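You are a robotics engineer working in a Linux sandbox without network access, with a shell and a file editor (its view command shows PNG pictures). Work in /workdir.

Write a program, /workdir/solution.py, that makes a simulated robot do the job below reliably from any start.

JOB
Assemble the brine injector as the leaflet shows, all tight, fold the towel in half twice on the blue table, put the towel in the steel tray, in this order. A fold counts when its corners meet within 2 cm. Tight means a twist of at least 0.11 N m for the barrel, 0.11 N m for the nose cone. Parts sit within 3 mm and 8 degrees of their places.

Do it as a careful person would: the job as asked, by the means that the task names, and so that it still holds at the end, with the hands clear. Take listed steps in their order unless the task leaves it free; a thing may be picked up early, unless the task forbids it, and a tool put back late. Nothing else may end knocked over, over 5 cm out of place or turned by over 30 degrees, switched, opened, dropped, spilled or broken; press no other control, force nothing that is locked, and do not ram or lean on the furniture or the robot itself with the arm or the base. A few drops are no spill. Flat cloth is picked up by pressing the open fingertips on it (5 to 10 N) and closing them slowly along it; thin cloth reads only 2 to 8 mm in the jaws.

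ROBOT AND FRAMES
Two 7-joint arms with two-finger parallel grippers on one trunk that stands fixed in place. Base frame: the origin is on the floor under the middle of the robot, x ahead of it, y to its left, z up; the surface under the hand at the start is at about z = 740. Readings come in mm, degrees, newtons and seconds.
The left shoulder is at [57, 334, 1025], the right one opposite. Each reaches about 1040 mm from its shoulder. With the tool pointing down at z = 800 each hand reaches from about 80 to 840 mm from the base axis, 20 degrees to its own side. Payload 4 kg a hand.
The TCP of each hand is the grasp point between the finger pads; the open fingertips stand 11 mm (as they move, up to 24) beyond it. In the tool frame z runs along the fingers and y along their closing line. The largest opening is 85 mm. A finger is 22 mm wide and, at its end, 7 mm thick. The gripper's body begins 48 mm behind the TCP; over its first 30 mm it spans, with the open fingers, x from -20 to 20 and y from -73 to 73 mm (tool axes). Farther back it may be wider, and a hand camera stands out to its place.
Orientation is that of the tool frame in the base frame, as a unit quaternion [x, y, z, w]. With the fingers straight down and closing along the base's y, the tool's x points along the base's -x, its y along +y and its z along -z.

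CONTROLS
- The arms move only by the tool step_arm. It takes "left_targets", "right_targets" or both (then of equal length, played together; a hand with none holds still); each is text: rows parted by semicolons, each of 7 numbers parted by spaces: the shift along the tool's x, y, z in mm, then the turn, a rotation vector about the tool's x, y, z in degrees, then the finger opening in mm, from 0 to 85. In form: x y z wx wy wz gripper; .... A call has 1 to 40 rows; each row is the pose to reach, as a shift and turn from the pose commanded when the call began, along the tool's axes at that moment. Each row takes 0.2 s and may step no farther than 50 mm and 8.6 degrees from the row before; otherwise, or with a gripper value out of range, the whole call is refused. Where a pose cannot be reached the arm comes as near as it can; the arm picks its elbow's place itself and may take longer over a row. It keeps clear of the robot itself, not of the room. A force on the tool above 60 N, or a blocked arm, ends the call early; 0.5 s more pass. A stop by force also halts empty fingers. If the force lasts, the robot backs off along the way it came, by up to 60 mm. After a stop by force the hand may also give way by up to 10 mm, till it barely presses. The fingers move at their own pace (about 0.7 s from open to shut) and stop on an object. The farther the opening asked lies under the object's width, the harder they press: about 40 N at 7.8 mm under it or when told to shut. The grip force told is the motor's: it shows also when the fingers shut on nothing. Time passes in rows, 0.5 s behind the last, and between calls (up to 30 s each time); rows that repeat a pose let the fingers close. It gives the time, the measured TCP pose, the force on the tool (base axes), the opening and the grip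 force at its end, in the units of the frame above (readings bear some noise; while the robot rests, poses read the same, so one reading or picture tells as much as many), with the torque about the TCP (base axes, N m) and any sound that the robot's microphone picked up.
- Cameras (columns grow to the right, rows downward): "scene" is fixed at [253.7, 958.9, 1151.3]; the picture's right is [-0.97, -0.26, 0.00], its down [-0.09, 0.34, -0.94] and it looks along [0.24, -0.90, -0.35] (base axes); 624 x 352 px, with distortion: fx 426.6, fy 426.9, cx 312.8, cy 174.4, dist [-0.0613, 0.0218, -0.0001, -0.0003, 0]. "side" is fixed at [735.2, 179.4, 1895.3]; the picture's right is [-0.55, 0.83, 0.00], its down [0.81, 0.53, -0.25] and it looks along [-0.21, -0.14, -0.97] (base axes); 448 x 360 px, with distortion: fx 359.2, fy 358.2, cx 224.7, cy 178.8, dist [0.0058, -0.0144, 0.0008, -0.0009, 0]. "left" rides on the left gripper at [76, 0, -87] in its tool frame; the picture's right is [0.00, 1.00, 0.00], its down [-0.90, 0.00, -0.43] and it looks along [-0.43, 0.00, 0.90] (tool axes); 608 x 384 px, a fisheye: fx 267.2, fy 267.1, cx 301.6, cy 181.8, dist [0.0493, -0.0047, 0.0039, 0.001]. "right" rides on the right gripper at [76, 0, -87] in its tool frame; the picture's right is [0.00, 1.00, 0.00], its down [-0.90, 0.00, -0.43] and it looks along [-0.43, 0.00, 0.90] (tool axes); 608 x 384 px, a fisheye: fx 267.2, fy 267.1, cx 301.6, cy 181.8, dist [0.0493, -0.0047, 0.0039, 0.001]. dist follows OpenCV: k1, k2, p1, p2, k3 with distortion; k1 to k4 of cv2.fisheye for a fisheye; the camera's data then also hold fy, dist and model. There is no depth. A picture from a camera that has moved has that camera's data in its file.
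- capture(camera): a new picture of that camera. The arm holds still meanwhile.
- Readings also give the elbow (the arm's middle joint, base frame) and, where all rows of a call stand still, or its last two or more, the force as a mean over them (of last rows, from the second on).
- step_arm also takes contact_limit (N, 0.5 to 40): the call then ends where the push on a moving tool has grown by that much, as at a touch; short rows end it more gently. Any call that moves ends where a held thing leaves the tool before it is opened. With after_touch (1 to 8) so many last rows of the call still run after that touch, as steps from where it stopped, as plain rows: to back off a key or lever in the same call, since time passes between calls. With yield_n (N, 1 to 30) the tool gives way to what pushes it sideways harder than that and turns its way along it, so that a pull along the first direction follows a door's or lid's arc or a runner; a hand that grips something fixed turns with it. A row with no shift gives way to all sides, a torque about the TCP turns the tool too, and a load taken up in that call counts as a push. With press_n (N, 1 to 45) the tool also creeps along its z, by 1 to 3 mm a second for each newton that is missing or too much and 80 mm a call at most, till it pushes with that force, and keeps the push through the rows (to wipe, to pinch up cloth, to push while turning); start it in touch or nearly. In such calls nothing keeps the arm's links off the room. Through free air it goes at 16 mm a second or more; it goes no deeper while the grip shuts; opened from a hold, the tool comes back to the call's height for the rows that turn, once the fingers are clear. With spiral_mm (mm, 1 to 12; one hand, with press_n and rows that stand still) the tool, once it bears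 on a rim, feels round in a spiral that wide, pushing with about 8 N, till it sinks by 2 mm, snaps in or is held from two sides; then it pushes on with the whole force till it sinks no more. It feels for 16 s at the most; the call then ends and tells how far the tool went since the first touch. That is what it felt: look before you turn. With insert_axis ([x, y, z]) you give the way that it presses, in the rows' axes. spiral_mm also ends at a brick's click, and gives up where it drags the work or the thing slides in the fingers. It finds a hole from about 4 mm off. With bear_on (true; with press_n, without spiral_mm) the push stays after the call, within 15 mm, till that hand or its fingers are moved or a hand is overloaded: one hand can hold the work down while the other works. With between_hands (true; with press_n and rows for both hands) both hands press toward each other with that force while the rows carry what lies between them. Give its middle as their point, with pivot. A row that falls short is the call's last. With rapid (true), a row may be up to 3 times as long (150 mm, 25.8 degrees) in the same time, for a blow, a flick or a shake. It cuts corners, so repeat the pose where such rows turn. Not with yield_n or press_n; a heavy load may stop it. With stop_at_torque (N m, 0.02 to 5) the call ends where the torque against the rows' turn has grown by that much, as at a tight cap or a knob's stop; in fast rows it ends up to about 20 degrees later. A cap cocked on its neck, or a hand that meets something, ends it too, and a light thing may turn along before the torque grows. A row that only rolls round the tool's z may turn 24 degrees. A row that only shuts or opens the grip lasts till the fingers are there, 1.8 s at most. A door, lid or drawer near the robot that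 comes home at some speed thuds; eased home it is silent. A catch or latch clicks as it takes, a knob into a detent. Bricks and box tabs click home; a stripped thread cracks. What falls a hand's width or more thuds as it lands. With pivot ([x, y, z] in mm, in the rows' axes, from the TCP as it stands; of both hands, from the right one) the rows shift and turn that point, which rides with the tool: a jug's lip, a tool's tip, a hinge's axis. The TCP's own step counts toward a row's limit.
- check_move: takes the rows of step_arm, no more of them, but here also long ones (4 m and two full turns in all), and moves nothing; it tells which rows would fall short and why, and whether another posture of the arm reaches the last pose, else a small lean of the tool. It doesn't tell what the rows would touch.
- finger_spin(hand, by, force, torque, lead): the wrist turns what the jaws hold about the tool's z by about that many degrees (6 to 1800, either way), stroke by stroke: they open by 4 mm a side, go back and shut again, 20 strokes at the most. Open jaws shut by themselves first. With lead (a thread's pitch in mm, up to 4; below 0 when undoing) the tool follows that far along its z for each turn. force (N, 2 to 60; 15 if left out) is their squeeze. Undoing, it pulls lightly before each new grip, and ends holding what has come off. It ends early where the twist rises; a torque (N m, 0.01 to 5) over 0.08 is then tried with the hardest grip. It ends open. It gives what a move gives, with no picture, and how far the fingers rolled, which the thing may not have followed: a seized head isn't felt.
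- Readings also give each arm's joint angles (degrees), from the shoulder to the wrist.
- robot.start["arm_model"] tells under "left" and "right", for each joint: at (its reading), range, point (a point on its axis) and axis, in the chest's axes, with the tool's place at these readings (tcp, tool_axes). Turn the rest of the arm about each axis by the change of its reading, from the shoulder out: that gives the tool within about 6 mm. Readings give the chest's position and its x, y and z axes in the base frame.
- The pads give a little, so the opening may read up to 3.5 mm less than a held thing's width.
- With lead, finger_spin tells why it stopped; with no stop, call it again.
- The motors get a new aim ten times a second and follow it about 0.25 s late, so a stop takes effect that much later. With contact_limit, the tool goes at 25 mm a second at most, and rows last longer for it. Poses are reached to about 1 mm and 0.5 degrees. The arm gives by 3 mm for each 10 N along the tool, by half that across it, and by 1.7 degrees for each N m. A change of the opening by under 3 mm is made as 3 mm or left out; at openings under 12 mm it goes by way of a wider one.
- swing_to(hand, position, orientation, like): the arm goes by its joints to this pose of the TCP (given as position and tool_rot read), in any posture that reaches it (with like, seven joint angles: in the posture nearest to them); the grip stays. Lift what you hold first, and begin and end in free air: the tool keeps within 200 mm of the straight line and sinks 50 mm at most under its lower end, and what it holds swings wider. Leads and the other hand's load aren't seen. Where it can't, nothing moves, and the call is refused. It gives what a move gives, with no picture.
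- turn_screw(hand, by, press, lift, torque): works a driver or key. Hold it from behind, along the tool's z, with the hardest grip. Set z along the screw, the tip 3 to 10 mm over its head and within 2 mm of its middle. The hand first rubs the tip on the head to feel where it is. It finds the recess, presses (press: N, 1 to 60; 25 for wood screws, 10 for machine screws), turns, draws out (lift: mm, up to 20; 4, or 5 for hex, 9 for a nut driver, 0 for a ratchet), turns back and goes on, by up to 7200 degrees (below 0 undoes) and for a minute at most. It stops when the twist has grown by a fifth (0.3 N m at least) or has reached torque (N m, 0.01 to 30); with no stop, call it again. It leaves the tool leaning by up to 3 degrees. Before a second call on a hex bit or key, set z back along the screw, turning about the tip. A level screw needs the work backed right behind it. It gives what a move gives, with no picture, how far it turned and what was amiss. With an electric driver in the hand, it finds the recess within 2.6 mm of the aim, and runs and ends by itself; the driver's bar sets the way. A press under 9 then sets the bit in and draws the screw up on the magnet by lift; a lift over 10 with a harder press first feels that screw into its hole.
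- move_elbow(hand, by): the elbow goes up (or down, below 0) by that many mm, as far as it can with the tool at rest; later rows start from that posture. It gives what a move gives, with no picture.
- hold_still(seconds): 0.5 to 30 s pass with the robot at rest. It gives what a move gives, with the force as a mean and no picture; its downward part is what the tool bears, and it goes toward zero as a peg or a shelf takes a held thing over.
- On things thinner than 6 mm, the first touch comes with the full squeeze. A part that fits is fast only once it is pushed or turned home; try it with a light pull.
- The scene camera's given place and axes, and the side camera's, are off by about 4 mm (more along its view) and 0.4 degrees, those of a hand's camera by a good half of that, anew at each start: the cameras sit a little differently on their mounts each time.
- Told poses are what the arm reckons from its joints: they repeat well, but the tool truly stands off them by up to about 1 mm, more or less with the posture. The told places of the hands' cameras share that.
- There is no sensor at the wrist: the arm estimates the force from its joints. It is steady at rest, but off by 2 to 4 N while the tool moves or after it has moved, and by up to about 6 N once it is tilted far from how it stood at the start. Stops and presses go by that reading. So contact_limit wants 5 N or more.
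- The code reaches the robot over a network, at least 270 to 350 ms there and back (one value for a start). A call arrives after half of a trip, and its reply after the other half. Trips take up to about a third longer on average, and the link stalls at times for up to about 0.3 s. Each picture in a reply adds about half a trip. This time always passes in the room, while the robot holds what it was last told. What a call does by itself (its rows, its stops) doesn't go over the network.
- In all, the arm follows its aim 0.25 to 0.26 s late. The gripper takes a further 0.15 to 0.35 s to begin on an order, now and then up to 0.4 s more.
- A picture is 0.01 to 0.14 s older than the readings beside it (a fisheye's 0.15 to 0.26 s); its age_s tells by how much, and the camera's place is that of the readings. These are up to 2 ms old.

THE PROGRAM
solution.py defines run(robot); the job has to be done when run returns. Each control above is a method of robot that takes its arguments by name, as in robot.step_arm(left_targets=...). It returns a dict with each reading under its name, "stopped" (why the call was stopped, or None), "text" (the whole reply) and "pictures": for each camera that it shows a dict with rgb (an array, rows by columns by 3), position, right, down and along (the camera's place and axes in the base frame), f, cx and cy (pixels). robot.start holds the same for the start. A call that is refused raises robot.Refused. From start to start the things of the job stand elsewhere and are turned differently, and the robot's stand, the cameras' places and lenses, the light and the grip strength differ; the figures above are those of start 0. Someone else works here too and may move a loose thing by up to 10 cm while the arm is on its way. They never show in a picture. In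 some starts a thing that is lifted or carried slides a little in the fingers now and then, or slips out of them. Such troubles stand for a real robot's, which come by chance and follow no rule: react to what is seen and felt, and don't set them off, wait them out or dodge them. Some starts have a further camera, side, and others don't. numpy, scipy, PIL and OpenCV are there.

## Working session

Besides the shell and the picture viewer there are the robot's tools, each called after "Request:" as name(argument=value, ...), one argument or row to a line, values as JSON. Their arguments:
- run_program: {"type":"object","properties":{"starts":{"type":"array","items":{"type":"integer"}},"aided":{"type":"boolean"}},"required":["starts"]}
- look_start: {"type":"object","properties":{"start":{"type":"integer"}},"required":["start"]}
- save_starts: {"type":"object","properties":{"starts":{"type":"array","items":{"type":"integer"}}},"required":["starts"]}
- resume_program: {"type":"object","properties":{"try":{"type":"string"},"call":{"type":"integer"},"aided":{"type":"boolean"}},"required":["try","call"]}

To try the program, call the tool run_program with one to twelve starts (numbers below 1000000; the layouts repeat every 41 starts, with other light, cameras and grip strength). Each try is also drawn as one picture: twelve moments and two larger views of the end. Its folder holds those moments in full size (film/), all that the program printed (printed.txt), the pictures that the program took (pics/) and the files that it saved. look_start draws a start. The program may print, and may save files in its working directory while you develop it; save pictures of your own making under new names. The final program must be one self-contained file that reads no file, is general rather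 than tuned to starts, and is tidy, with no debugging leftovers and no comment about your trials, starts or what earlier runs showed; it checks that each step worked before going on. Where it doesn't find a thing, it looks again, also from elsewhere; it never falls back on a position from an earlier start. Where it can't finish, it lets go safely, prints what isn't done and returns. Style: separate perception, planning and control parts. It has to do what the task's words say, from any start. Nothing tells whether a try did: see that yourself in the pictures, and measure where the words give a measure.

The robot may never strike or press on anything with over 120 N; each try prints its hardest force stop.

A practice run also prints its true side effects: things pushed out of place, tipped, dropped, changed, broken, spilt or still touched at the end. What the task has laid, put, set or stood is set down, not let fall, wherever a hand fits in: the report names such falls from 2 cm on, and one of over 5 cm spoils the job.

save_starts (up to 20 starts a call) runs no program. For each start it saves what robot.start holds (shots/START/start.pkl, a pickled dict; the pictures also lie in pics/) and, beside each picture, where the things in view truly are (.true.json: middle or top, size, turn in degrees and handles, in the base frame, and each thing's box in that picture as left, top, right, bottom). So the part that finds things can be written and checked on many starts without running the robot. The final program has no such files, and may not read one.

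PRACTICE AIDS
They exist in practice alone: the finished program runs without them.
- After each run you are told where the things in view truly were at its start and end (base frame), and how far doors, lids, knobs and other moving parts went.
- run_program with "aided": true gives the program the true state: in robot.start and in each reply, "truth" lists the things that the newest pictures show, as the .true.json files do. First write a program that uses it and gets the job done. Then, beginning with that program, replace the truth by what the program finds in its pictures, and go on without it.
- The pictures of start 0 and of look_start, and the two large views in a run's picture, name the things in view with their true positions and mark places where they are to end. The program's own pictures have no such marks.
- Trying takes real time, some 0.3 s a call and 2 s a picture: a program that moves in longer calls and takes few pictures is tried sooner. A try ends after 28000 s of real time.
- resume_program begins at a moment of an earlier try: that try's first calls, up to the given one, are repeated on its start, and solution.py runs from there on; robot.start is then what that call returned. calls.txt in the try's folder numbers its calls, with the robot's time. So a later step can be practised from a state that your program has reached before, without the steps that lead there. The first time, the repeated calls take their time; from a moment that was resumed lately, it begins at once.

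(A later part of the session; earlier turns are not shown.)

```bash
cd /workdir && cat src/j_scout.py src/i_control.py src/m_job.py
```

```text
# ---------------------------------------------------------------------------
# Control: looking for things
# ---------------------------------------------------------------------------

class Scout:
    """Finds the things with the hands' cameras."""

    SEARCH_ORDER = (CAP, CONE, PISTON, COLLAR, GUARD, NEEDLE, PLUNGER, NOZZLE, BARREL, SPRING)

    def __init__(self, rig):
        self.rig, self.things = rig, rig.things
        self.doubted = []

    def overview(self):
        """Find the large things from high up; returns the views."""
        rig = self.rig
        views = [rig.view(arm, rig.robot.start["pictures"][arm.name]) for arm in rig.arms]
        table, _ = locate_table(views)

        def over(y):
            places = lattice((-30, -80, -130, -200), (160, 180, 200), (-20, -30))
            return [Pose(table.p + (dx, y, 325), down(yaw, pitch)) for dx, yaw, pitch in places], np.arange(len(places)) / 12

        for left, right in ((330, -170), (130, -370), (450, -20)):
            with rig.avoiding(Body(Shape(Box((0, -600, 0), (340, 500, 265))), table)):
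                rig.lead(rig.left, rig.choices(rig.left, *over(left)), 85, over(right))
            views += [rig.look(arm) for arm in rig.arms]
            for i, arm in enumerate(rig.arms if len(views) == 4 else ()):
                arm.mount = camera_mount(views[i::2], arm.width)
                for view in views[i::2]:
                    view.pose = view.pose @ arm.mount
            found = find_furniture(views)
            missing = [name for name, (_, score) in found.items() if score < 0.45]
            if not missing:
                self.things.update({name: body for name, (body, _) in found.items()})
                return views
        raise Failure(f"the {missing[0]} is not to be found")

    def survey(self):
        """Find everything that the job needs."""
        rig, things = self.rig, self.things
        far = self.overview()
        table, middle = things["table top"].pose, things["stand"].pose @ vec(-10, 0, 35)
        with rig.avoiding(Body(Shape(Box((-340, -130, 0), (300, 615, 135))), table)):
            views = [self.look_down(table @ vec(x, 360, 0), 300) for x in (20, -130, -270)]
            for yaw in (230, 130):
                places = lattice((240, 265, 290), yaw + vec(-15, 0, 15), (-15, 0, 15))
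                poses = [viewpoint(middle, distance, down(*angles)) for distance, *angles in places]
                views.append(self.look_from(rig.left, poses, places[:, 0] / 40))
        stand, _ = refine(things["stand"], views[-2:], (5, 5, 1.5, 0, 0, 2), reaches=(5, 3, 2, 1.5))
        things["stand"] = stand.at(stand.pose.shifted((TABLE_Z - stand.pose.p[2]) * Z))
        things["towel"] = find_towel(views + far[2:], things) or self.hunt_towel()
        for part in self.SEARCH_ORDER:
            body, score = search(part, views + far[2:3], things, self.doubt)
            if score > 0.7 * part.least_score:
                things[part.name] = body
        for part in self.SEARCH_ORDER:
            if part.name not in things:
                self.hunt(part, things["board"].middle)
        self.note_pegs(things[PLUNGER.name].middle - things["board"].middle)

    def note_pegs(self, way):
        """The board's holders; it looks the same from both ends, but the plunger's lies this way."""
        pose = self.things["board"].pose
        self.things["pegs"] = Body(BOARD_PEGS, pose @ Pose(np.zeros(3), turn(Z, 180 * (pose.R[:, 0] @ way < 0))))

    def mind_board(self, view):
        """Look for the board anew if this view shows the bare table where it was."""
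        pixels = view.project(self.things["board"].pose @ frame_points((-145, -50), (145, 50), 10, 12)[None])
        bare = sample(view.likeness("blue"), pixels)[(sample(np.float32(view.open_to_view), pixels) > 0.9) & view.shows(pixels)]
        if (bare > 0.7).sum() > max(4, len(bare) / 5):
            with contextlib.suppress(Failure):
                self.find_again("board", find_board)
                self.note_pegs(self.things["pegs"].pose.R[:, 0])
            return False
        return True

    def look_from(self, arm, poses, costs, opening=85):
        rig = self.rig
        rig.lead(arm, rig.choices(arm, poses, costs), opening, rig.aside(rig.other(arm), poses[costs.argmin()].p), stay=True)
        return rig.look(arm)

    def look_down(self, spot, distance):
        """A view from above of the table round a spot."""
        places = lattice(distance + vec(0, 40, 80), (120, 150, 180, 210, 240), range(-50, 11, 10))
        poses = [viewpoint(vec(*spot[:2], TABLE_Z), far, down(*angles), 14) for far, *angles in places]
        costs = np.abs(places - (distance, 180, -10)) @ (1 / vec(60, 30, 20))
        return self.look_from(self.rig.left if spot[1] > -60 else self.rig.right, poses, costs)

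    def close_look(self, arm, part, other_pose):
        """A near and open view of a part, that makes a good pair with one from another pose of the hand."""
        body = self.things[part.name]
        places = lattice((170, 210, 260), range(0, 360, 20), (0, -20, 20, -40, -60))
        poses = [viewpoint(body.middle, distance, down(*angles), 4) for distance, *angles in places]
        points = body.pose @ body.shape.samples(15)
        screens = [other for other in self.rig.planner.obstacles(part.name, "table", "board", "pegs")
                   if other.distance(body.middle[None])[0] < 120]
        costs = [6 * unseen(points[::max(1, len(points) // 12)], pose, screens) + other_pose.gap(pose)[1] / 60
                 + abs(angle_between(pose @ CAMERA.p - body.middle, other_pose @ CAMERA.p - body.middle) - 45) / 12 for pose in poses]
        facing = np.abs(units(np.array([pose @ CAMERA.p for pose in poses]) - body.middle) @ body.axis)
        costs += places[:, 0] / 40 + 20 * self.doubt(body) * self.rig.chance.random(len(poses))
        return self.look_from(arm, poses, costs + 12 * (part.bore > 0) * shortfall(facing, 0.9), max(arm.opening, 25))

    def doubt(self, body):
        """What it counts against a match that closer looks there have shown no such part."""
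        return 0.12 * sum(other.shape is body.shape and norm(other.middle - body.middle) < 20 for other in self.doubted)

    def confirm(self, part, views):
        """Set a part's pose by these views, the newest last; if they don't show it there, look for it. Tells which."""
        known = self.things[part.name]
        body, score = recognise(part, views, known.middle, self.things, 12)
        if body:
            score = min(score, 1.3 * match([Evidence(views[-1], part, self.things)], body, (1.5,)))
        if body and score > part.least_score * max(1 - 2 * self.doubt(known), 0.5):
            self.things[part.name] = part.at(matched(part, known.pose, body.pose))
            return self.mind_board(views[-1])
        self.doubted.append(self.things.pop(part.name))
        self.mind_board(views[-1])
        self.hunt(part, known.middle)
        return False

    def round_of_views(self, spot, distance):
        """Views of the table, of a spot first and then of all the rest, the nearest first."""
        spots = self.things["table top"].pose @ lattice((-230, -20, 190), (-470, -160, 150, 460), [0])
        for place in [spot, *sorted(spots, key=lambda place: norm(place - spot))]:
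            try:
                view = self.look_down(place, distance)
            except Trouble:
                continue
            yield view

    def hunt(self, part, spot):
        """Look for a part that is not where it was."""
        best, views = (None, 0.0), []
        for view in self.round_of_views(spot, 290):
            views = [*views[-1:], view]
            best = max(best, search(part, views, self.things, self.doubt), key=lambda found: found[1])
            if best[1] > part.least_score + 0.05:
                break
        if best[1] < 0.5 * part.least_score:
            raise Failure(f"the {part.name} is not to be found")
        self.things[part.name] = best[0]

    def hunt_towel(self):
        for view in self.round_of_views(self.things["table top"].pose @ vec(-200, 0, 0), 400):
            towel = find_towel([view], self.things)
            if towel:
                return towel
        raise Failure("the towel is not to be found")

    def find_again(self, name, finder):
        """Look where one of the large loose things is now."""
        for view in self.round_of_views(self.things[name].middle, 380):
            body, score = finder([view.without(self.things["leaflet"], self.things["stand"])])
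            if score > 0.55:
                self.things[name] = body
                return
        raise Failure(f"the {name} is not to be found")


# ---------------------------------------------------------------------------
# Control: moves and pictures
# ---------------------------------------------------------------------------

class Trouble(Exception):
    """A step did not go as planned; it may be tried again."""


class Blocked(Trouble):
    """A move was not begun, for want of a way."""


class Slip(Trouble):
    """What a hand held has left it."""


class Failure(Exception):
    """The job can't go on."""


class Rig:
    """The robot, with its two arms and what is known of the things round it."""

    def __init__(self, robot):
        self.robot, self.reply = robot, robot.start
        self.left, self.right = self.arms = Arm(robot.start, "left"), Arm(robot.start, "right")
        self.things = {"table": TABLE}
        self.planner = Planner(self.arms, self.things)
        self.table_colours, self.clicks = {}, 0
        self.chance = np.random.default_rng(0)

    def call(self, control, goals=(), **arguments):
        """Use one of the robot's controls. Returns why it was stopped, or None."""
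        try:
            self.reply = getattr(self.robot, control)(**arguments)
        except self.robot.Refused as refusal:
            raise Blocked(f"{control} was refused: {refusal}") from None
        self.clicks += bool(re.search("heard:.*(click|snap)", self.reply["text"]))
        for arm in self.arms:
            arm.read(self.reply)
            aim = goals[arm].towards(arm.pose, 0.4) if arm in goals else arm.aim
            arm.aim = arm.pose if self.reply["stopped"] or max(aim.gap(arm.pose)) > 1.2 else aim
        for arm in self.arms:
            if arm.load and (arm.width < 2 or "left the tool" in str(self.reply["stopped"])):
                arm.load = None
                raise Slip(f"the {arm.name} hand lost what it held")
        return self.reply["stopped"]

    def view(self, arm, picture):
        view = View(picture, self.table_colours.get(arm.name))
        self.table_colours.setdefault(arm.name, view.table_colour)
        view.pose = view.pose @ arm.mount
        view.hiding = [Body(hand_shape(a.width), a.pose) for a in self.arms]
        return view

    def look(self, arm):
        return self.view(arm, self.robot.capture(camera=arm.name)["pictures"][arm.name])

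    @contextlib.contextmanager
    def avoiding(self, body):
        """Keep the arms out of a room whose contents are not known yet."""
        self.things["unknown"] = body
        try:
            yield
        finally:
            del self.things["unknown"]

    @staticmethod
    def rows(arm, track):
        steps = [(arm.aim.inverse() @ pose, opening) for pose, opening in track]
        return "; ".join(" ".join(f"{value:.2f}" for value in (*step.p, *rotvec(step.R), opening)) for step, opening in steps)

    def play(self, tracks, **options):
        """Run rows of (pose, opening), given for each arm that moves. Returns why they were stopped, or None."""
        for first in range(0, len(next(iter(tracks.values()))), 40):
            targets, goals = {}, {}
            for arm, track in tracks.items():
                targets[arm.name + "_targets"] = self.rows(arm, track[first:first + 40])
                goals[arm], arm.opening = track[first:first + 40][-1]
            stopped = self.call("step_arm", goals, **targets, **options)
            if stopped:
                return stopped
        return None

    def in_reach(self, tracks):
        targets = {arm.name + "_targets": self.rows(arm, track[::-math.ceil(len(track) / 40)][::-1]) for arm, track in tracks.items()}
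        try:
            text = self.robot.check_move(**targets)["text"]
        except self.robot.Refused:
            return False
        return "every row is in reach" in text and "fall short" not in text

    def glide(self, ways, openings):
        """Run each arm through its rows of (pose, joints), if they are in reach; tells whether it was done."""
        tracks = {arm: [(pose, openings.get(arm, arm.opening) if i > len(way) - 4 else arm.opening)
                        for i, (pose, _) in enumerate(way + way[-1:])] for arm, way in ways.items()}
        if not self.in_reach(tracks):
            return False
        stopped = self.play(tracks)
        if stopped:
            raise Trouble(f"an arm was stopped on its way: {stopped}")
        return all(max(arm.pose.gap(way[-1][0])) < 5 for arm, way in ways.items())

    def follow(self, paths, step=35.0, rest=1, **options):
        """Move each arm on straight lines through the poses of its path, all in the same time."""
        paths = {arm: [arm.aim, *path] for arm, path in paths.items()}
        counts = paces(paths.values(), step, 7.5)
        return self.play({arm: [(pose, arm.opening) for pose in through(path, counts) + path[-1:] * rest]
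                          for arm, path in paths.items()}, **options)

    def line(self, arm, *path, **options):
        return self.follow({arm: path}, **options)

    def feel(self, arm, goal, step=1.5, limit=6.0):
        """Move slowly towards the goal; tells whether something was touched on the way."""
        return bool(self.line(arm, goal, step=step, rest=0, contact_limit=limit)) or norm(goal.p - arm.pose.p) > 2.5

    def creep(self, arm, goal, slow=8.0):
        """The same over a longer way, only the last of it slowly."""
        return self.feel(arm, goal.shifted(slow * unit(arm.pose.p - goal.p)), 5, 8) or self.feel(arm, goal)

    def set_opening(self, arm, opening, pace=85.0):
        count = max(1, math.ceil(abs(opening - arm.width) / pace))
        self.play({arm: [(arm.aim, value) for value in np.linspace(min(arm.width, 85), opening, count + 1)[1:]]})

    def travel(self, arm, goal, opening):
        """Go through free air to a (pose, joints), round whatever is known to stand in the way; tells whether it was done."""
        for detour in (0, 0, 1, 2.5):
            stops, before = self.planner.route(arm, *goal, detour), arm.pose
            if stops is None:
                return False
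            rows = self.planner.rows_for(arm, stops)
            if rows and self.glide({arm: rows}, {arm: opening}):
                return True
            if arm.pose is before and self.swing(arm, stops):
                if abs(opening - arm.opening) > 2:
                    self.set_opening(arm, opening)
                return True
        return False

    def swing(self, arm, stops):
        """Go by the joints through these stops; tells whether the robot took them all."""
        for pose, joints in stops:
            try:
                if max(arm.pose.gap(pose)) > 0.3 and self.call(
                        "swing_to", {arm: pose}, hand=arm.name, position=pose.p.tolist(), like=joints.tolist(),
                        orientation=Rotation.from_matrix(pose.R).as_quat().tolist()):
                    raise Trouble(f"the {arm.name} arm was stopped on its way: {self.reply['stopped']}")
            except Blocked:
                return False
        return True

    def travel_both(self, goals, openings):
        """Take both arms to their (pose, joints), at once or in an order that leaves each a way; tells whether it was done."""
        rows = self.planner.rows_for_both(goals)
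        if rows and self.glide(rows, openings):
            return True

        def leeway(arm):
            return apart(arm.bulk(*zip(goals[arm]), 85), self.other(arm).claimed()[None])[0]

        for first, second in itertools.permutations(sorted(self.arms, key=leeway, reverse=True)):
            with first.imagined(*goals[first]):
                possible = self.planner.route(second, *goals[second])
            if possible and all(self.travel(arm, goals[arm], openings.get(arm, arm.opening)) for arm in (first, second)):
                return True
        return False

    def other(self, arm):
        return self.right if arm is self.left else self.left

    def choices(self, arm, poses, costs=0.0):
        """The cheapest few of these poses as (pose, joints), wherever the other arm is now."""
        return Planner([arm], self.things).choices(arm, poses, costs)

    def lead(self, arm, goals, opening, places, ahead=(), stay=False):
        """Take an arm to the first of these (pose, joints) that it gets to, and the other to one of its places.

        The places, poses with their costs, keep clear of the stops ahead too. With stay it moves only if it has to."""
        other = self.other(arm)
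        for goal in goals:
            with arm.imagined(*goal, ahead):
                free = stay and apart(arm.claimed()[None], other.claimed()[None])[0] > 25
            if free and self.travel(arm, goal, opening):
                return
            with arm.imagined(*goal, ahead):
                spots = self.planner.choices(other, *places, 25)
            if any(self.travel_both({arm: goal, other: spot}, {arm: opening}) for spot in spots):
                return
        raise Blocked(f"the {arm.name} arm has no way to where it is needed")

    def aside(self, arm, spot):
        """Places for an idle arm, out of the way to a spot and out of its picture."""
        side, yaw = arm.kinematics.outward, bearing(-arm.pose.R[:, 0] + arm.pose.R[:, 2])
        places = lattice((-90, -170, -260), (350, 420, 500), (1060, 1110), range(-90, 91, 30))
        x, y = np.clip(spot[0], 420, 560), side * np.clip(side * spot[1], -330, 200)
        poses = [Pose(vec(x + dx, y + side * dy, z), down(yaw + dyaw)) for dx, dy, z, dyaw in places]
        return poses, np.abs(places - places[3]).sum(1) / 150

    def let_go(self):
        """Lower whatever is still held till it bears on something, open the fingers and raise them."""
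        for arm in self.arms:
            with contextlib.suppress(Trouble):
                if arm.opening == 0 and arm.width > 0.9:
                    self.feel(arm, arm.pose.shifted((TABLE_Z + 25 - arm.pose.p[2]) * Z), 4)
                    arm.load = None
                    self.set_opening(arm, min(arm.width + 12, 85), 4)
                if arm.pose.p[2] < TABLE_Z + 280:
                    drawn_back = arm.pose @ Pose(-45 * Z)
                    self.line(arm, drawn_back, drawn_back.shifted(60 * Z), step=5, contact_limit=10)


# ---------------------------------------------------------------------------
# The job
# ---------------------------------------------------------------------------

def run(robot):
    rig = Rig(robot)
    scout = Scout(rig)
    undone = ["assemble the injector", "fold the towel twice and put it in the tray"]
    try:
        scout.survey()
        Assembly(rig, scout).run()
        undone.pop(0)
        TowelWork(rig, scout).run()
        print("The injector is assembled, and the folded towel lies in the tray.")
    except Exception as failure:
        print(f"Not done: {'; '.join(undone)} ({failure}).")
    rig.let_go()
```

```bash
cd /workdir && cat src/h_plan.py src/h_plan2.py
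```

```text
# ---------------------------------------------------------------------------
# Planning: room for the arms
# ---------------------------------------------------------------------------

@functools.lru_cache(maxsize=64)
def hand_balls(opening):
    """The hand as rows of (x, y, z, radius) in the tool frame."""
    half, tip = opening / 2, fingertip(opening)
    knuckle = np.linspace((16, -80), (half + 8, tip - 42), 4)
    coupler = np.linspace((half + 25, tip - 47), (57 + opening / 10, -68 - opening / 5), 3)
    side = np.concatenate([
        lattice((-11, -5.5, 0, 5.5, 11), (half, half + 6.8), [tip], [0]),
        lattice((-7.8, -2.6, 2.6, 7.8), [half + 3.4], tip - vec(4, 10, 17, 25, 33), [3.4]),
        lattice((-4, 4), [half + 7], tip - vec(11.5, 19, 27, 35), [5.5]),
        lattice((-6, 6), half + vec(9, 16, 25), [tip - 43], [8]),
        [(x, y, z, 6) for x in (-13, 0, 13) for y, z in knuckle],
        [(x, y, z, 9) for x in (-5, 5) for y, z in coupler],
        [(0, 10, -64, 16), (0, 24, -82, 21), (52, 27, -155, 22)]])
    middle = [(0, 0, -64, 16), (0, 0, -126, 43), (0, 0, -165, 42), (0, 0, -205, 48), (0, 0, -255, 48),
              (0, 0, -309, 52), (82, 0, -99, 26), (55, 0, -112, 18), (52, 0, -155, 22)]
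    return np.concatenate([side, side * [1, -1, 1, 1], middle])


def placed(balls, p, R):
    """The balls at each of several poses."""
    centres = balls[:, :3] @ R.transpose(0, 2, 1) + p[:, None]
    return np.concatenate([centres, np.broadcast_to(balls[:, 3:], centres.shape[:2] + (1,))], -1)


def placed_at(balls, poses):
    return placed(balls, np.array([pose.p for pose in poses]), np.array([pose.R for pose in poses]))


def link_balls(skeleton):
    """Upper arm and forearm as balls, for rows of (shoulder, elbow, wrist)."""
    shares = np.linspace(0.2, 1, 6)[:, None]
    centres = np.concatenate([skeleton[:, [i]] + shares * (skeleton[:, [i + 1]] - skeleton[:, [i]]) for i in (0, 1)], 1)
    return np.concatenate([centres, np.full(centres.shape[:2] + (1,), 58.0)], -1)


def gaps(balls, bodies, limit=50.0):
    """Each ball's distance from the nearest of the bodies, up to a limit."""
    x, y, z, radii = np.ascontiguousarray(balls.reshape(-1, 4).T)
    result, reach = np.full(len(radii), float(limit)), radii + limit
    for body in bodies:
        corners = body.pose @ body.shape.vertices
        near = np.flatnonzero(z - reach < corners[:, 2].max())
        for values, low, high in zip((x, y), corners.min(0), corners.max(0)):
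            near = near[np.abs(values[near] - (low + high) / 2) < (high - low) / 2 + reach[near]]
        if len(near):
            distances = body.distance(np.stack([x[near], y[near], z[near]], -1)) - radii[near]
            result[near] = np.minimum(result[near], distances)
    return result.reshape(balls.shape[:-1])


class Arm:
    """One arm as last read. Its load is a body in the tool frame; its mount corrects the camera's told pose.

    Rows count from its aim: the pose that it was sent to, in part corrected by where it got."""

    def __init__(self, start, name):
        self.name, self.kinematics = name, Kinematics(start, name)
        self.opening, self.load, self.mount = 85.0, None, Pose(np.zeros(3))
        self.bound_for = []
        self.read(start)
        self.aim = self.pose

    def read(self, reply):
        self.pose = Pose(reply[self.name + "_position"], Rotation.from_quat(reply[self.name + "_tool_rot"]).as_matrix())
        self.joints = np.array(reply[self.name + "_joint angles"], float)
        self.force = np.array(reply[self.name + "_ft_force"], float)
        self.width = float(reply[self.name + "_gripper_width"])

    @contextlib.contextmanager
    def imagined(self, pose, joints, bound_for=()):
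        """Let the arm count as standing elsewhere for a while."""
        real, self.pose, self.joints, self.bound_for = (self.pose, self.joints, self.bound_for), pose, joints, bound_for
        try:
            yield
        finally:
            self.pose, self.joints, self.bound_for = real

    def balls(self):
        """The hand and its load in the tool frame."""
        hand = hand_balls(self.width)
        if self.load is None:
            return hand
        points = self.load.pose @ self.load.shape.samples(14)
        return np.concatenate([hand, np.pad(points, ((0, 0), (0, 1)))])

    def bulk(self, poses, joints, opening):
        """The whole arm, coarsely, at each of these poses."""
        side = opening / 2
        hand = np.concatenate([hand_balls(opening)[-8:], lattice([0], (-1, 1), [0], [0]) * (side + 8) + (0, 0, 2, 22),
                               lattice([0], (-1, 1), [-72], [30]) * (1, 36 + side / 4, 1, 1),
                               lattice([0], (-1, 1), [-30], [28]) * (1, 16 + 0.8 * side, 1, 1)])
        return np.concatenate([placed_at(hand, poses), link_balls(self.kinematics.forward(joints)[2])], 1)

    def claimed(self):
        """The room that the arm takes up where it is and where it is bound for."""
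        return self.bulk(*zip((self.pose, self.joints), *self.bound_for), self.width).reshape(-1, 4)

    def sweep(self, start, end, step):
        """Tool positions, tool orientations and skeletons on the way through the joints between two (pose, joints)."""
        shares = spaced(0, 1, step / max(np.abs(end[1] - start[1]).max(), 16))[:, None]
        p, R, skeleton = self.kinematics.forward(start[1] + shares * (end[1] - start[1]))
        errors = [rotvec(R[i].T @ stop[0].R) for i, stop in ((0, start), (-1, end))]
        return (p + (1 - shares) * (start[0].p - p[0]) + shares * (end[0].p - p[-1]),
                R @ from_rotvec((1 - shares) * errors[0] + shares * errors[1]), skeleton)


def apart(balls, others):
    """For each row of both, the least distance between two sets of balls."""
    distances = np.linalg.norm(balls[:, :, None, :3] - others[:, None, :, :3], axis=-1)
    return (distances - balls[:, :, None, 3] - others[:, None, :, 3]).min((1, 2))


class Planner:
    """Finds postures and ways for the arms among the things that are known."""

    MARGIN = 28.0

    def __init__(self, arms, things):
        self.arms, self.things = arms, things

    def obstacles(self, *ignoring):
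        return [body for name, body in self.things.items() if name not in ("table top", *ignoring)]

    def room(self, arm, balls, *ignoring):
        """For each placing of the balls, their least distance from the things and from the other arm."""
        coarse = balls[:, (balls[0, :, 3] > 15) | (np.arange(balls.shape[1]) % 9 == 0)]
        return np.min([gaps(balls, self.obstacles(*ignoring)).min(-1),
                       *(apart(coarse, other.claimed()[None]) for other in self.arms if other is not arm)], axis=0)

    def hand_room(self, arm, balls):
        """The same for the hand, which also has to keep off the columns that bear the arms."""
        x, y, _ = arm.kinematics.shoulder
        column = lattice([x], (y, -y), (820, 920, 1020, 1120), [80])
        return np.minimum(self.room(arm, balls), apart(balls[:, ::9], column[None]))

    def postures(self, arm, poses):
        """For each pose the best posture whose links stay clear, and its cost."""
        joints, cost = arm.kinematics.postures(poses)
        cost = cost + np.abs(joints - arm.joints).max(-1) / 200
        rows, order = np.arange(len(poses)), np.argsort(cost, axis=1)
        best, least = joints[rows, order[:, 0]], np.full(len(poses), np.inf)
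        for rank in (0, 3, 6, 10, 15):
            pending = rows[np.isinf(least) & np.isfinite(cost[rows, order[:, rank]])]
            if len(pending):
                tried = joints[pending, order[pending, rank]]
                clear = self.room(arm, link_balls(arm.kinematics.forward(tried)[2])) > 15
                best[pending[clear]] = tried[clear]
                least[pending[clear]] = cost[pending[clear], order[pending[clear], rank]]
        return best, least

    def posture(self, arm, poses):
        """Joint angles for each of these neighbouring poses, all in one posture with the links clear, and its cost."""
        joints, cost = arm.kinematics.postures(poses)
        cost = np.where(np.abs(np.diff(joints, axis=0)).max((0, 2)) < 60, cost.max(0), np.inf)
        for best in np.argsort(cost)[[0, 3, 6, 10, 15]]:
            if np.isfinite(cost[best]) and gaps(link_balls(arm.kinematics.forward(joints[:, best])[2]), self.obstacles()).min() > 15:
                return joints[:, best], float(cost[best])
        return None, np.inf

    def swing_is_clear(self, arm, start, end):
        """Whether the way through the joints between two (pose, joints) keeps the margin, bar at its ends."""
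        p, R, skeleton = arm.sweep(start, end, 4)
        balls = placed(arm.balls(), p, R)
        room = np.minimum(self.hand_room(arm, balls), self.room(arm, link_balls(skeleton)))
        needed = np.full(len(room), self.MARGIN)
        for i in (0, -1):
            moved = np.linalg.norm(balls[..., :3] - balls[i, :, :3], axis=-1).max(1)
            needed = np.minimum(needed, room[i] - 2 + 0.15 * np.maximum(moved - 25, 0))
        return bool((room >= needed).all())

    def free_stops(self, arm, start, poses):
        """Those of the poses that lie in free air and that the arm can swing to in much the same posture."""
        options, cost = arm.kinematics.postures(poses)
        change = np.abs(options - start[1]).max(-1)
        rows, best = np.arange(len(poses)), (cost + change / 8).argmin(1)
        usable = np.isfinite(cost[rows, best]) & (change[rows, best] < 75) & (self.hand_room(arm, placed_at(arm.balls(), poses)) > 15)
        stops = [(poses[i], options[i, best[i]]) for i in rows[usable]]
        return [stop for stop in stops if self.swing_is_clear(arm, start, stop)]

    def ways_out(self, arm, start):
        """Ways from a (pose, joints) up into free air, as lists of such stops."""
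        pose, shoulder = start[0], arm.kinematics.shoulder
        inward = unit((shoulder - pose.p) * [1, 1, 0])
        ways = (Z, Z + 0.6 * inward, Z - pose.R[:, 2] / 2, Z + 1.5 * inward, *(Z + turn(Z, a) @ inward for a in (-55, 55)))
        stops = self.free_stops(arm, start, [pose.shifted(lift * way) for lift in (50, 110, 180, 260) for way in ways])
        found = [[start]] + [[start, stop] for stop in stops]
        hubs = [Pose(vec(x, share * shoulder[1], z), pose.R) for x, z in ((380, 1170), (480, 1100)) for share in (0.3, 1.2)]
        highest = max(found, key=lambda way: way[-1][0].p[2])
        return found + [highest + [hub] for hub in self.free_stops(arm, highest[-1], hubs)]

    def route(self, arm, goal, posture, detour=0):
        """Stops (pose, joints) that lead to the goal, or None. With a detour they pass that many times 100 mm higher."""
        start, end = (arm.pose, arm.joints), (goal, posture)
        if not detour and self.swing_is_clear(arm, start, end):
            return self.split(arm, start, end)

        def length(pair):
            lowest = min(way[-1][0].p[2] for way in pair) - min(arm.pose.p[2], goal.p[2])
            return (sum(40 + norm(b[0].p - a[0].p) for a, b in itertools.pairwise(pair[0] + pair[1][::-1]))
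                    + 10 * max(100 * detour - lowest, 0) * (detour > 0))

        pairs = sorted(itertools.product(self.ways_out(arm, start), self.ways_out(arm, end)), key=length)
        for up, over in pairs[:40] + pairs[40::5] + pairs[-12:]:
            if self.swing_is_clear(arm, up[-1], over[-1]):
                return [stop for leg in itertools.pairwise(up + over[::-1]) for stop in self.split(arm, *leg)]
        return None

    def split(self, arm, start, end):
        """Stops along a swing, so that no piece strays far from its straight line."""
        joints = np.linspace(start[1], end[1], 9)
        p, R, _ = arm.kinematics.forward(joints)
        stray = np.linalg.norm(p - np.linspace(p[0], p[-1], 9), axis=1).max()
        if stray < 150 and p[:, 2].min() > min(p[0, 2], p[-1, 2]) - 35:
            return [end]
        middle = (Pose(p[4], R[4]), joints[4])
        return self.split(arm, start, middle) + self.split(arm, middle, end)

    def rows_for(self, arm, stops):
        """The way through these stops as (pose, joints) a row apart, or None where elbow or wrist have to be led."""
        rows = []
        for start, end in itertools.pairwise([(arm.pose, arm.joints), *stops]):
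            p, R, skeleton = arm.sweep(start, end, 2)
            flips = start[1][1] < 0 or start[1][5] * end[1][5] < 200
            if flips or gaps(link_balls(skeleton[::3])[:, :-2], self.obstacles(), 60).min() < 60:
                return None
            poses = [Pose(*pair) for pair in zip(p, R)]
            progress = np.cumsum([0] + [max(a.gap(b) / vec(47, 8.2)) + 1e-6 for a, b in itertools.pairwise(poses)])
            for place in np.interp(spaced(0, progress[-1], 1)[1:], progress, np.arange(len(poses))):
                i = min(int(place), len(poses) - 2)
                rows.append((poses[i].towards(poses[i + 1], place - i), start[1] + place / (len(poses) - 1) * (end[1] - start[1])))
        return rows

    def rows_for_both(self, goals):
        """Rows that take both arms to their (pose, joints) at the same time, or None."""
        tracks = {}
        for arm, goal in goals.items():
            stops = Planner([arm], self.things).route(arm, *goal)
            tracks[arm] = stops and self.rows_for(arm, stops)
        if not all(tracks.values()):
            return None
        for delays in ((0, 0), (0, 5), (5, 0), (0, 12), (12, 0)):
            rows = {arm: [(arm.pose, arm.joints)] * (1 + delay) + track for delay, (arm, track) in zip(delays, tracks.items())}
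            rows = {arm: track + track[-1:] * (max(map(len, rows.values())) - len(track)) for arm, track in rows.items()}
            room = apart(*(arm.bulk(*zip(*track), arm.width) for arm, track in rows.items()))
            if room.min() > min(self.MARGIN, room[0] - 3, room[-1] - 3):
                return {arm: track[1:] for arm, track in rows.items()}
        return None

    def choices(self, arm, poses, costs=0.0, margin=15.0):
        """The cheapest few of these poses that the arm can take and that differ from each other, as (pose, joints)."""
        joints, cost = self.postures(arm, poses)
        room = self.hand_room(arm, placed_at(arm.balls(), poses))
        cost = np.where(room > margin, cost + costs + np.maximum(1 - room / 40, 0), np.inf)
        chosen = []
        while len(chosen) < 4 and np.isfinite(cost.min()):
            chosen.append((poses[cost.argmin()], joints[cost.argmin()]))
            cost[[max(chosen[-1][0].gap(pose)) < 40 for pose in poses]] = np.inf
        return chosen


def viewpoint(target, distance, R, above=8.0):
    """The tool pose, turned as R, whose camera has the target so many degrees above the middle of its picture."""
    return Pose(target - distance * (R @ CAMERA.R @ turn(X, above) @ Z) - R @ CAMERA.p, R)


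def unseen(points, pose, bodies):
    """The share of the points that these bodies hide from the camera of a hand at this pose."""
< truncated lines 275-343 >
..., 270) if grip.wing else range(0, 360, 30) if part.wings else (0,)
        spots = lattice(np.linspace(grip.high, grip.low, 5), (0, -7, 7), (2, 3.5, 5, 8, 12, 18))
        for slant in itertools.product(azimuths, {sign * tilt for tilt in tilts for sign in (1, -1)}):
            R = down(*slant)
            for height, aside, depth in spots:
                tool = Pose(vec(0, grip.wing, height) - R @ vec(aside, 0, tip - depth), R)
                local = tool.inverse() @ line
                touched = local[(np.abs(local[:, 0]) < 10) & (local[:, 2] < tip - 1) & (local[:, 2] > tip - 35)]
                key = (grip, slant, *np.rint(tool.p @ R / min(1.5, (grip.high - grip.low) / 7)))
                if len(touched) < 7 or key in holds:
                    continue
                x, _, z = touched.mean(0)
                cost = (3 * shortfall(len(touched) / 2, 12) + shortfall(len(touched) / 2, 26) + (x / 8) ** 2
                        + 8 * shortfall(tip - local[np.abs(local[:, 0]) < 10, 2].min(), 6) + max(tip - z - 16, 0) / 4
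                        + abs(slant[1]) / 40 + 4 * (grip is not part.grips[0]))
                backoff = np.clip(tip - (tool.inverse() @ part.shape.vertices)[:, 2].min() + 25, 45, 95)
                holds[key] = Hold(tool, grip.width, slant, backoff, cost)
        for key in [key for key in holds if key[0] is grip]:
            balls = placed_at(hand_balls(grip.width + 2), [holds[key].tool])[0]
            if (part.shape.distance(balls[:, :3]) - balls[:, 3] * np.where(balls[:, 3] > 5, 1.15, 1)).min() < 0.5:
                del holds[key]
    return list(holds.values())


def end_holds_of(part):
    """Holds from end to end, which are good only for putting a lying part elsewhere."""
    length, R = part.shape.height, down(0, 90) @ turn(Z, 90)
    return [Hold(Pose(part.shape.middle - R @ vec(aside, 0, fingertip(length) - depth), R), length, (), 55, 8 - depth / 2 + abs(aside) / 4)
            for aside in range(-8, 9, 2) for depth in (2, 4) if length < 72]


def presses_of(part):
    """The lowest edge of the shut fingers on a part's top. The needle goes between them, and they bear on its hub."""
    width, top = (7.0, 19.5) if part is NEEDLE else (0.0, part.shape.height)
    slants = [(down(0, tilt), tilt) for tilt in (0, 12, -12, 24, -24, 35, -35, 55, -55)]
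    return [Hold(Pose(top * Z - R @ vec(-11 * np.sign(R[2, 0]), 0, fingertip(width)), R), width, (0, tilt), 45, abs(tilt) / 12)
            for R, tilt in slants]


def likenesses(part, pose, either_way=True):
    """The poses in which a part looks the same; the first has its y level."""
    if part.wings:
        return [pose @ Pose(np.zeros(3), turn(Z, spin)) for spin in (0, 180)]
    poses = [pose] + [upended(part, pose)] * (part.either_way_up and either_way and not part.ends_known)
    return [one @ Pose(np.zeros(3), turn(Z, bearing(one.R[2]) + spin)) for one in poses for spin in range(0, 360, 15)]


class Station:
    """One end of a transfer: the poses a part may have there, and how far it is lifted from them."""

    def __init__(self, planner, arm, part, poses, lift=40.0, costs=0.0):
        self.planner, self.arm, self.part, self.poses, self.lift = planner, arm, part, poses, lift
        self.costs = np.zeros(len(poses)) + costs
        self.p, self.R = np.array([pose.p for pose in poses]), np.array([pose.R for pose in poses])
        self.guesses = {}

    def guess(self, holds):
        """For each hold and pose a first guess of the cost, from the arm's reach and the table alone."""
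        fresh = {hold.slant: hold for hold in sorted(holds, key=lambda hold: -hold.cost) if hold.slant not in self.guesses}
        for slant, hold in fresh.items():
            tools = [pose @ hold.tool for pose in self.poses]
            spans = np.array([norm(t.p - self.arm.kinematics.hand * t.R[:, 2] - self.arm.kinematics.shoulder) for t in tools])
            usable = np.flatnonzero((spans < 760) & (self.R[:, 2] @ hold.tool.R[:, 2] < 0.3))
            cost = np.full(len(tools), np.inf)
            if len(usable):
                cost[usable] = np.minimum(self.arm.kinematics.postures([tools[i] for i in usable])[1].min(1), 8)
            self.guesses[slant] = cost + self.costs + self.skew(self.R @ hold.tool.R)
        lowest = [self.p[:, 2] + ((hold.tool @ hand_balls(hold.width)[:, :3]) @ self.R[:, 2].T - hand_balls(hold.width)[:, 3:]).min(0)
                  for hold in holds]
        return np.where(np.array(lowest) > TABLE_Z + 1, [self.guesses[hold.slant] for hold in holds], np.inf)

    @staticmethod
    def skew(R):
        """What it costs that the fingers don't close on a level line."""
        return (R[:, 2, 1] / 0.25) ** 2

    def crowding(self, opening, p, R, shifts):
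        """What it costs that the hand comes near things, at these poses and shifted from them."""
        balls = hand_balls(opening) + np.outer(hand_balls(opening)[:, 3] > 20, (0, 0, 0, 7))
        balls = np.concatenate([placed(balls, p + shift, R) for shift in shifts], 1)
        things = self.planner.things
        plate, forks = (Body(shape, things["stand"].pose) for shape in (PLATE, FORKS))
        levels = gaps(balls, [things["table"], things["board"], plate], 6).min(1)
        others = gaps(balls, [forks, *self.planner.obstacles("table", "board", "stand", "towel", self.part.name)], 8).min(1)
        towel = gaps(balls, [things["towel"]], 10).min(1)
        cost = 2 * shortfall(levels, 6) + 4 * shortfall(others, 8) + np.minimum(1 - towel / 10, 2)
        return np.where((levels > 1) & (others > 1.2), cost, np.inf)

    def best(self, hold, guesses):
        """The cheapest access with this hold, or None."""
        rows = np.argsort(guesses)[:min(np.isfinite(guesses).sum(), 48)]
        p, R = self.p[rows] + self.R[rows] @ hold.tool.p, self.R[rows] @ hold.tool.R
        cost = self.crowding(hold.width, p, R, [rise * Z for rise in (0, min(15, self.lift), self.lift / 2, self.lift)])
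        rows, p, R, cost = (values[np.isfinite(cost)] for values in (rows, p, R, cost))
        if not len(rows):
            return None
        back = [-way * R[:, :, 2] for way in (0, 10, 22, hold.backoff)]
        openings = np.minimum(hold.width + vec(13, 6), 85)
        spread = np.array([self.crowding(opening, p, R, back) + extra for opening, extra in zip(openings, (0, 1.5))])
        cost = cost + spread.min(0) + self.skew(R)
        for i in np.argsort(cost + guesses[rows])[:4]:
            access = Access(hold, self.poses[rows[i]], openings[spread[:, i].argmin()], self.lift, cost[i] + self.costs[rows[i]])
            if np.isfinite(cost[i]):
                access.joints, strain = self.planner.posture(self.arm, [access.tool, access.back, access.over])
                if np.isfinite(strain):
                    return dataclasses.replace(access, cost=access.cost + strain)
        return None


def plan_transfer(holds, stations, patience=40):
    """The cheapest accesses to the stations that share one hold, or None."""
    guesses = [station.guess(holds) for station in stations]
    bounds = np.array([hold.cost for hold in holds]) + sum(guess.min(1) for guess in guesses)
    best, least = None, np.inf
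    for i in np.argsort(bounds):
        patience -= best is not None
        if bounds[i] >= least - 0.2 or not patience:
            break
        accesses = []
        for station, guess in zip(stations, guesses):
            if None not in accesses:
                accesses.append(station.best(holds[i], guess[i]))
        cost = np.inf if None in accesses else holds[i].cost + sum(access.cost for access in accesses)
        if cost < least:
            best, least = accesses, cost
    return best, least


def matched(part, old, new):
    """Of the poses in which the part looks as at the new one, that nearest to the old."""
    if part.wings:
        return min(likenesses(part, new), key=lambda pose: old.gap(pose)[1])
    axis = new.R[:, 2] * (np.sign(new.R[:, 2] @ old.R[:, 2]) if part.either_way_up else 1)
    R = align(old.R[:, 2], axis) @ old.R
    return Pose(new @ part.shape.middle - R @ part.shape.middle, R)


def seat_pose(part, stand):
    return stand.pose @ Pose(vec(part.place, 0, part.seat))


def seat_station(planner, arm, part):
    """The hand had best not look along the same line as its helper."""
    poses = likenesses(part, seat_pose(part, planner.things["stand"]).shifted(part.slide * Z), False)
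    return Station(planner, arm, part, poses, part.depth + 35, [0.8 * pose.R[1, 0] ** 2 for pose in poses])


def threaded_by(part, pose, stand):
    """How far a part has got on to what takes it."""
    above = pose @ part.shape.middle - seat_pose(part, stand) @ part.shape.middle
    return max(part.entry - part.seat - above[2], 0) if norm(above[:2]) < 6 and above[2] > -4 else 0


def pick_station(planner, arm, part, pose):
    return Station(planner, arm, part, likenesses(part, pose), 40 + threaded_by(part, pose, planner.things["stand"]))


def plan_press(planner, arm, part, pose):
    """The access to a part that is to be pressed home from above, or None."""
    accesses, _ = plan_transfer(presses_of(part), [Station(planner, arm, part, likenesses(part, pose), 55)])
    return accesses and accesses[0]


def plan_spin(planner, arm, part, pose):
    """The access from straight above to a part on its thread, or None. Leaning as it rises spares the arm's reach."""
    hold = min((hold for hold in holds_of(part) if hold.slant == (0, 0) and abs(hold.tool.p[0]) < 1), key=lambda hold: hold.cost)
    lean = 7 * unit(np.cross(Z, arm.kinematics.shoulder - pose.p))
    accesses = [Access(hold, spun, hold.width + 16, 10, 0, lean=lean) for spun in likenesses(part, pose, False)]
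    for access in accesses:
        access.joints, access.cost = planner.posture(arm, [access.tool, access.back, access.over])
    return min((access for access in accesses if access.joints is not None), key=lambda access: access.cost, default=None)


def free_spot(things, part):
    """A place on the table with room round it and in easy reach."""
    spots = things["stand"].pose @ lattice(range(-260, 61, 15), range(-230, 331, 15), [8])
    others = [body for name, body in things.items() if name not in ("table", "table top", part.name)]
    room = gaps(np.pad(spots, ((0, 0), (0, 1))), others, 150) - part.shape.extent
    rim = (TABLE_TOP.vertices.max(0) - np.abs(things["table top"].pose.inverse() @ spots))[:, :2].min(1) - part.shape.extent
    cost = 12 * shortfall(room, 65) + 12 * shortfall(rim, 55) + np.linalg.norm((spots - vec(490, 280, 0))[:, :2] / (90, 200), axis=1)
    return spots[cost.argmin()]


def rest_station(planner, arm, part):
    """Ways to set a part down in a free place, at what it costs the first arm to get it from there on to its seat."""
    spot, seat, poses, costs = free_spot(planner.things, part), seat_station(planner, planner.arms[0], part), [], []
    lies = [(np.eye(3), 2.0 * (part.shape.height > 45))]
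    lies += [(turn(Z, yaw) @ turn(Y, 90), 6.0 * part.wings) for yaw in range(0, 180 if part in (COLLAR, SPRING) else 360, 45)]
    for R, risk in lies:
        pick = pick_station(planner, seat.arm, part, resting(part, spot, R, TABLE_Z))
        poses += pick.poses
        costs += [risk + min(plan_transfer(holds_of(part), [pick, seat], 8)[1], 30)] * len(pick.poses)
    return Station(planner, arm, part, poses, costs=costs)


@dataclasses.dataclass
class Transfer:
    arm: Arm
    part: Part
    pick: Access
    place: Access
    kind: str  # "seat", "aside", or "push" with the fingers shut


def plan_push(planner, arm, part):
    """Pushing a part along with the shut fingers, out of a tight spot to where it can be taken, or None."""
    body, options = planner.things[part.name], []
    station, points = pick_station(planner, arm, part, body.pose), body.pose @ part.shape.samples(6)
    shut, floor = Hold(Pose(np.zeros(3)), 0.0, (), 70, 0), level_under(body.middle, planner.things)
    for angle, length in itertools.product(range(0, 360, 30), (25, 42, 65, 90)):
        way = planner.things["stand"].pose.R @ heading(angle)
        track = np.pad(points + spaced(0, length, 6)[:, None, None] * way, ((0, 0), (0, 0), (0, 1)))
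        rubbing = -gaps(track + (0, 0, 2, 0), planner.obstacles(part.name, "towel"), 0).min()
        behind = vec(*body.middle[:2], floor + 3.5) - (((body.middle - points) @ way).max() + 13) * way
        tools = [Pose(behind + aside * np.cross(Z, way), down(bearing(way) + yaw)) @ Pose(-fingertip(0) * Z)
                 for aside in range(-10, 11) for yaw in (90, 270)]
        shifts = [*np.outer((15, 40, 70), Z), *np.outer(spaced(0, length + 5, 7), way), (length + 5) * way + 40 * Z]
        costs = station.crowding(0.0, np.array([t.p for t in tools]), np.array([t.R for t in tools]), shifts)
        shift = length * way
        options += [(cost + rubbing + norm((t.p - behind)[:2]) / 5 + length / 20, t, shift) for cost, t in zip(costs, tools) if rubbing < 7]
    tried = []
    for cost, tool, shift in sorted(options, key=lambda option: option[0]):
        joints, _ = planner.posture(arm, [tool, tool.shifted(70 * Z), tool.shifted(shift)]) if cost < np.inf else (None, 0)
        if joints is not None and not any(shift is other for other in tried):
            tried.append(shift)
            moved, hold = body.pose.shifted(shift), dataclasses.replace(shut, tool=body.pose.inverse() @ tool)
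            if plan_transfer(holds_of(part) + end_holds_of(part), [pick_station(planner, arm, part, moved)], 1)[0]:
                return Transfer(arm, part, *(Access(hold, pose, 0.0, 70, cost, joints) for pose in (body.pose, moved)), "push")
    return None


def plan_step(planner, arm, part, loose, final):
    """The next transfer towards getting a part on to its seat (final) or just elsewhere, or None.

    It may be a detour by a free place, the removal of a loose neighbour that is in the way, or a push."""
    def pick(subject):
        return pick_station(planner, arm, subject, planner.things[subject.name].pose)

    def detour(subject):
        return plan_transfer(holds_of(subject) + end_holds_of(subject), [pick(subject), rest_station(planner, arm, subject)])

    def distance(other):
        return planner.things[other.name].distance(planner.things[part.name].pose @ part.shape.vertices).min()

    direct, cost = plan_transfer(holds_of(part), [pick(part), seat_station(planner, arm, part)]) if final else (None, np.inf)
    aside, total = detour(part) if cost > 9 else (None, np.inf)
    if direct or aside:
        return Transfer(arm, part, *aside, "aside") if total + 2 < cost else Transfer(arm, part, *direct, "seat")
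    for other in sorted((other for other in loose if other is not part and other.name in planner.things), key=distance):
        aside = distance(other) < 25 and detour(other)[0]
        if aside:
            return Transfer(arm, other, *aside, "aside")
    return plan_push(planner, arm, part)
```

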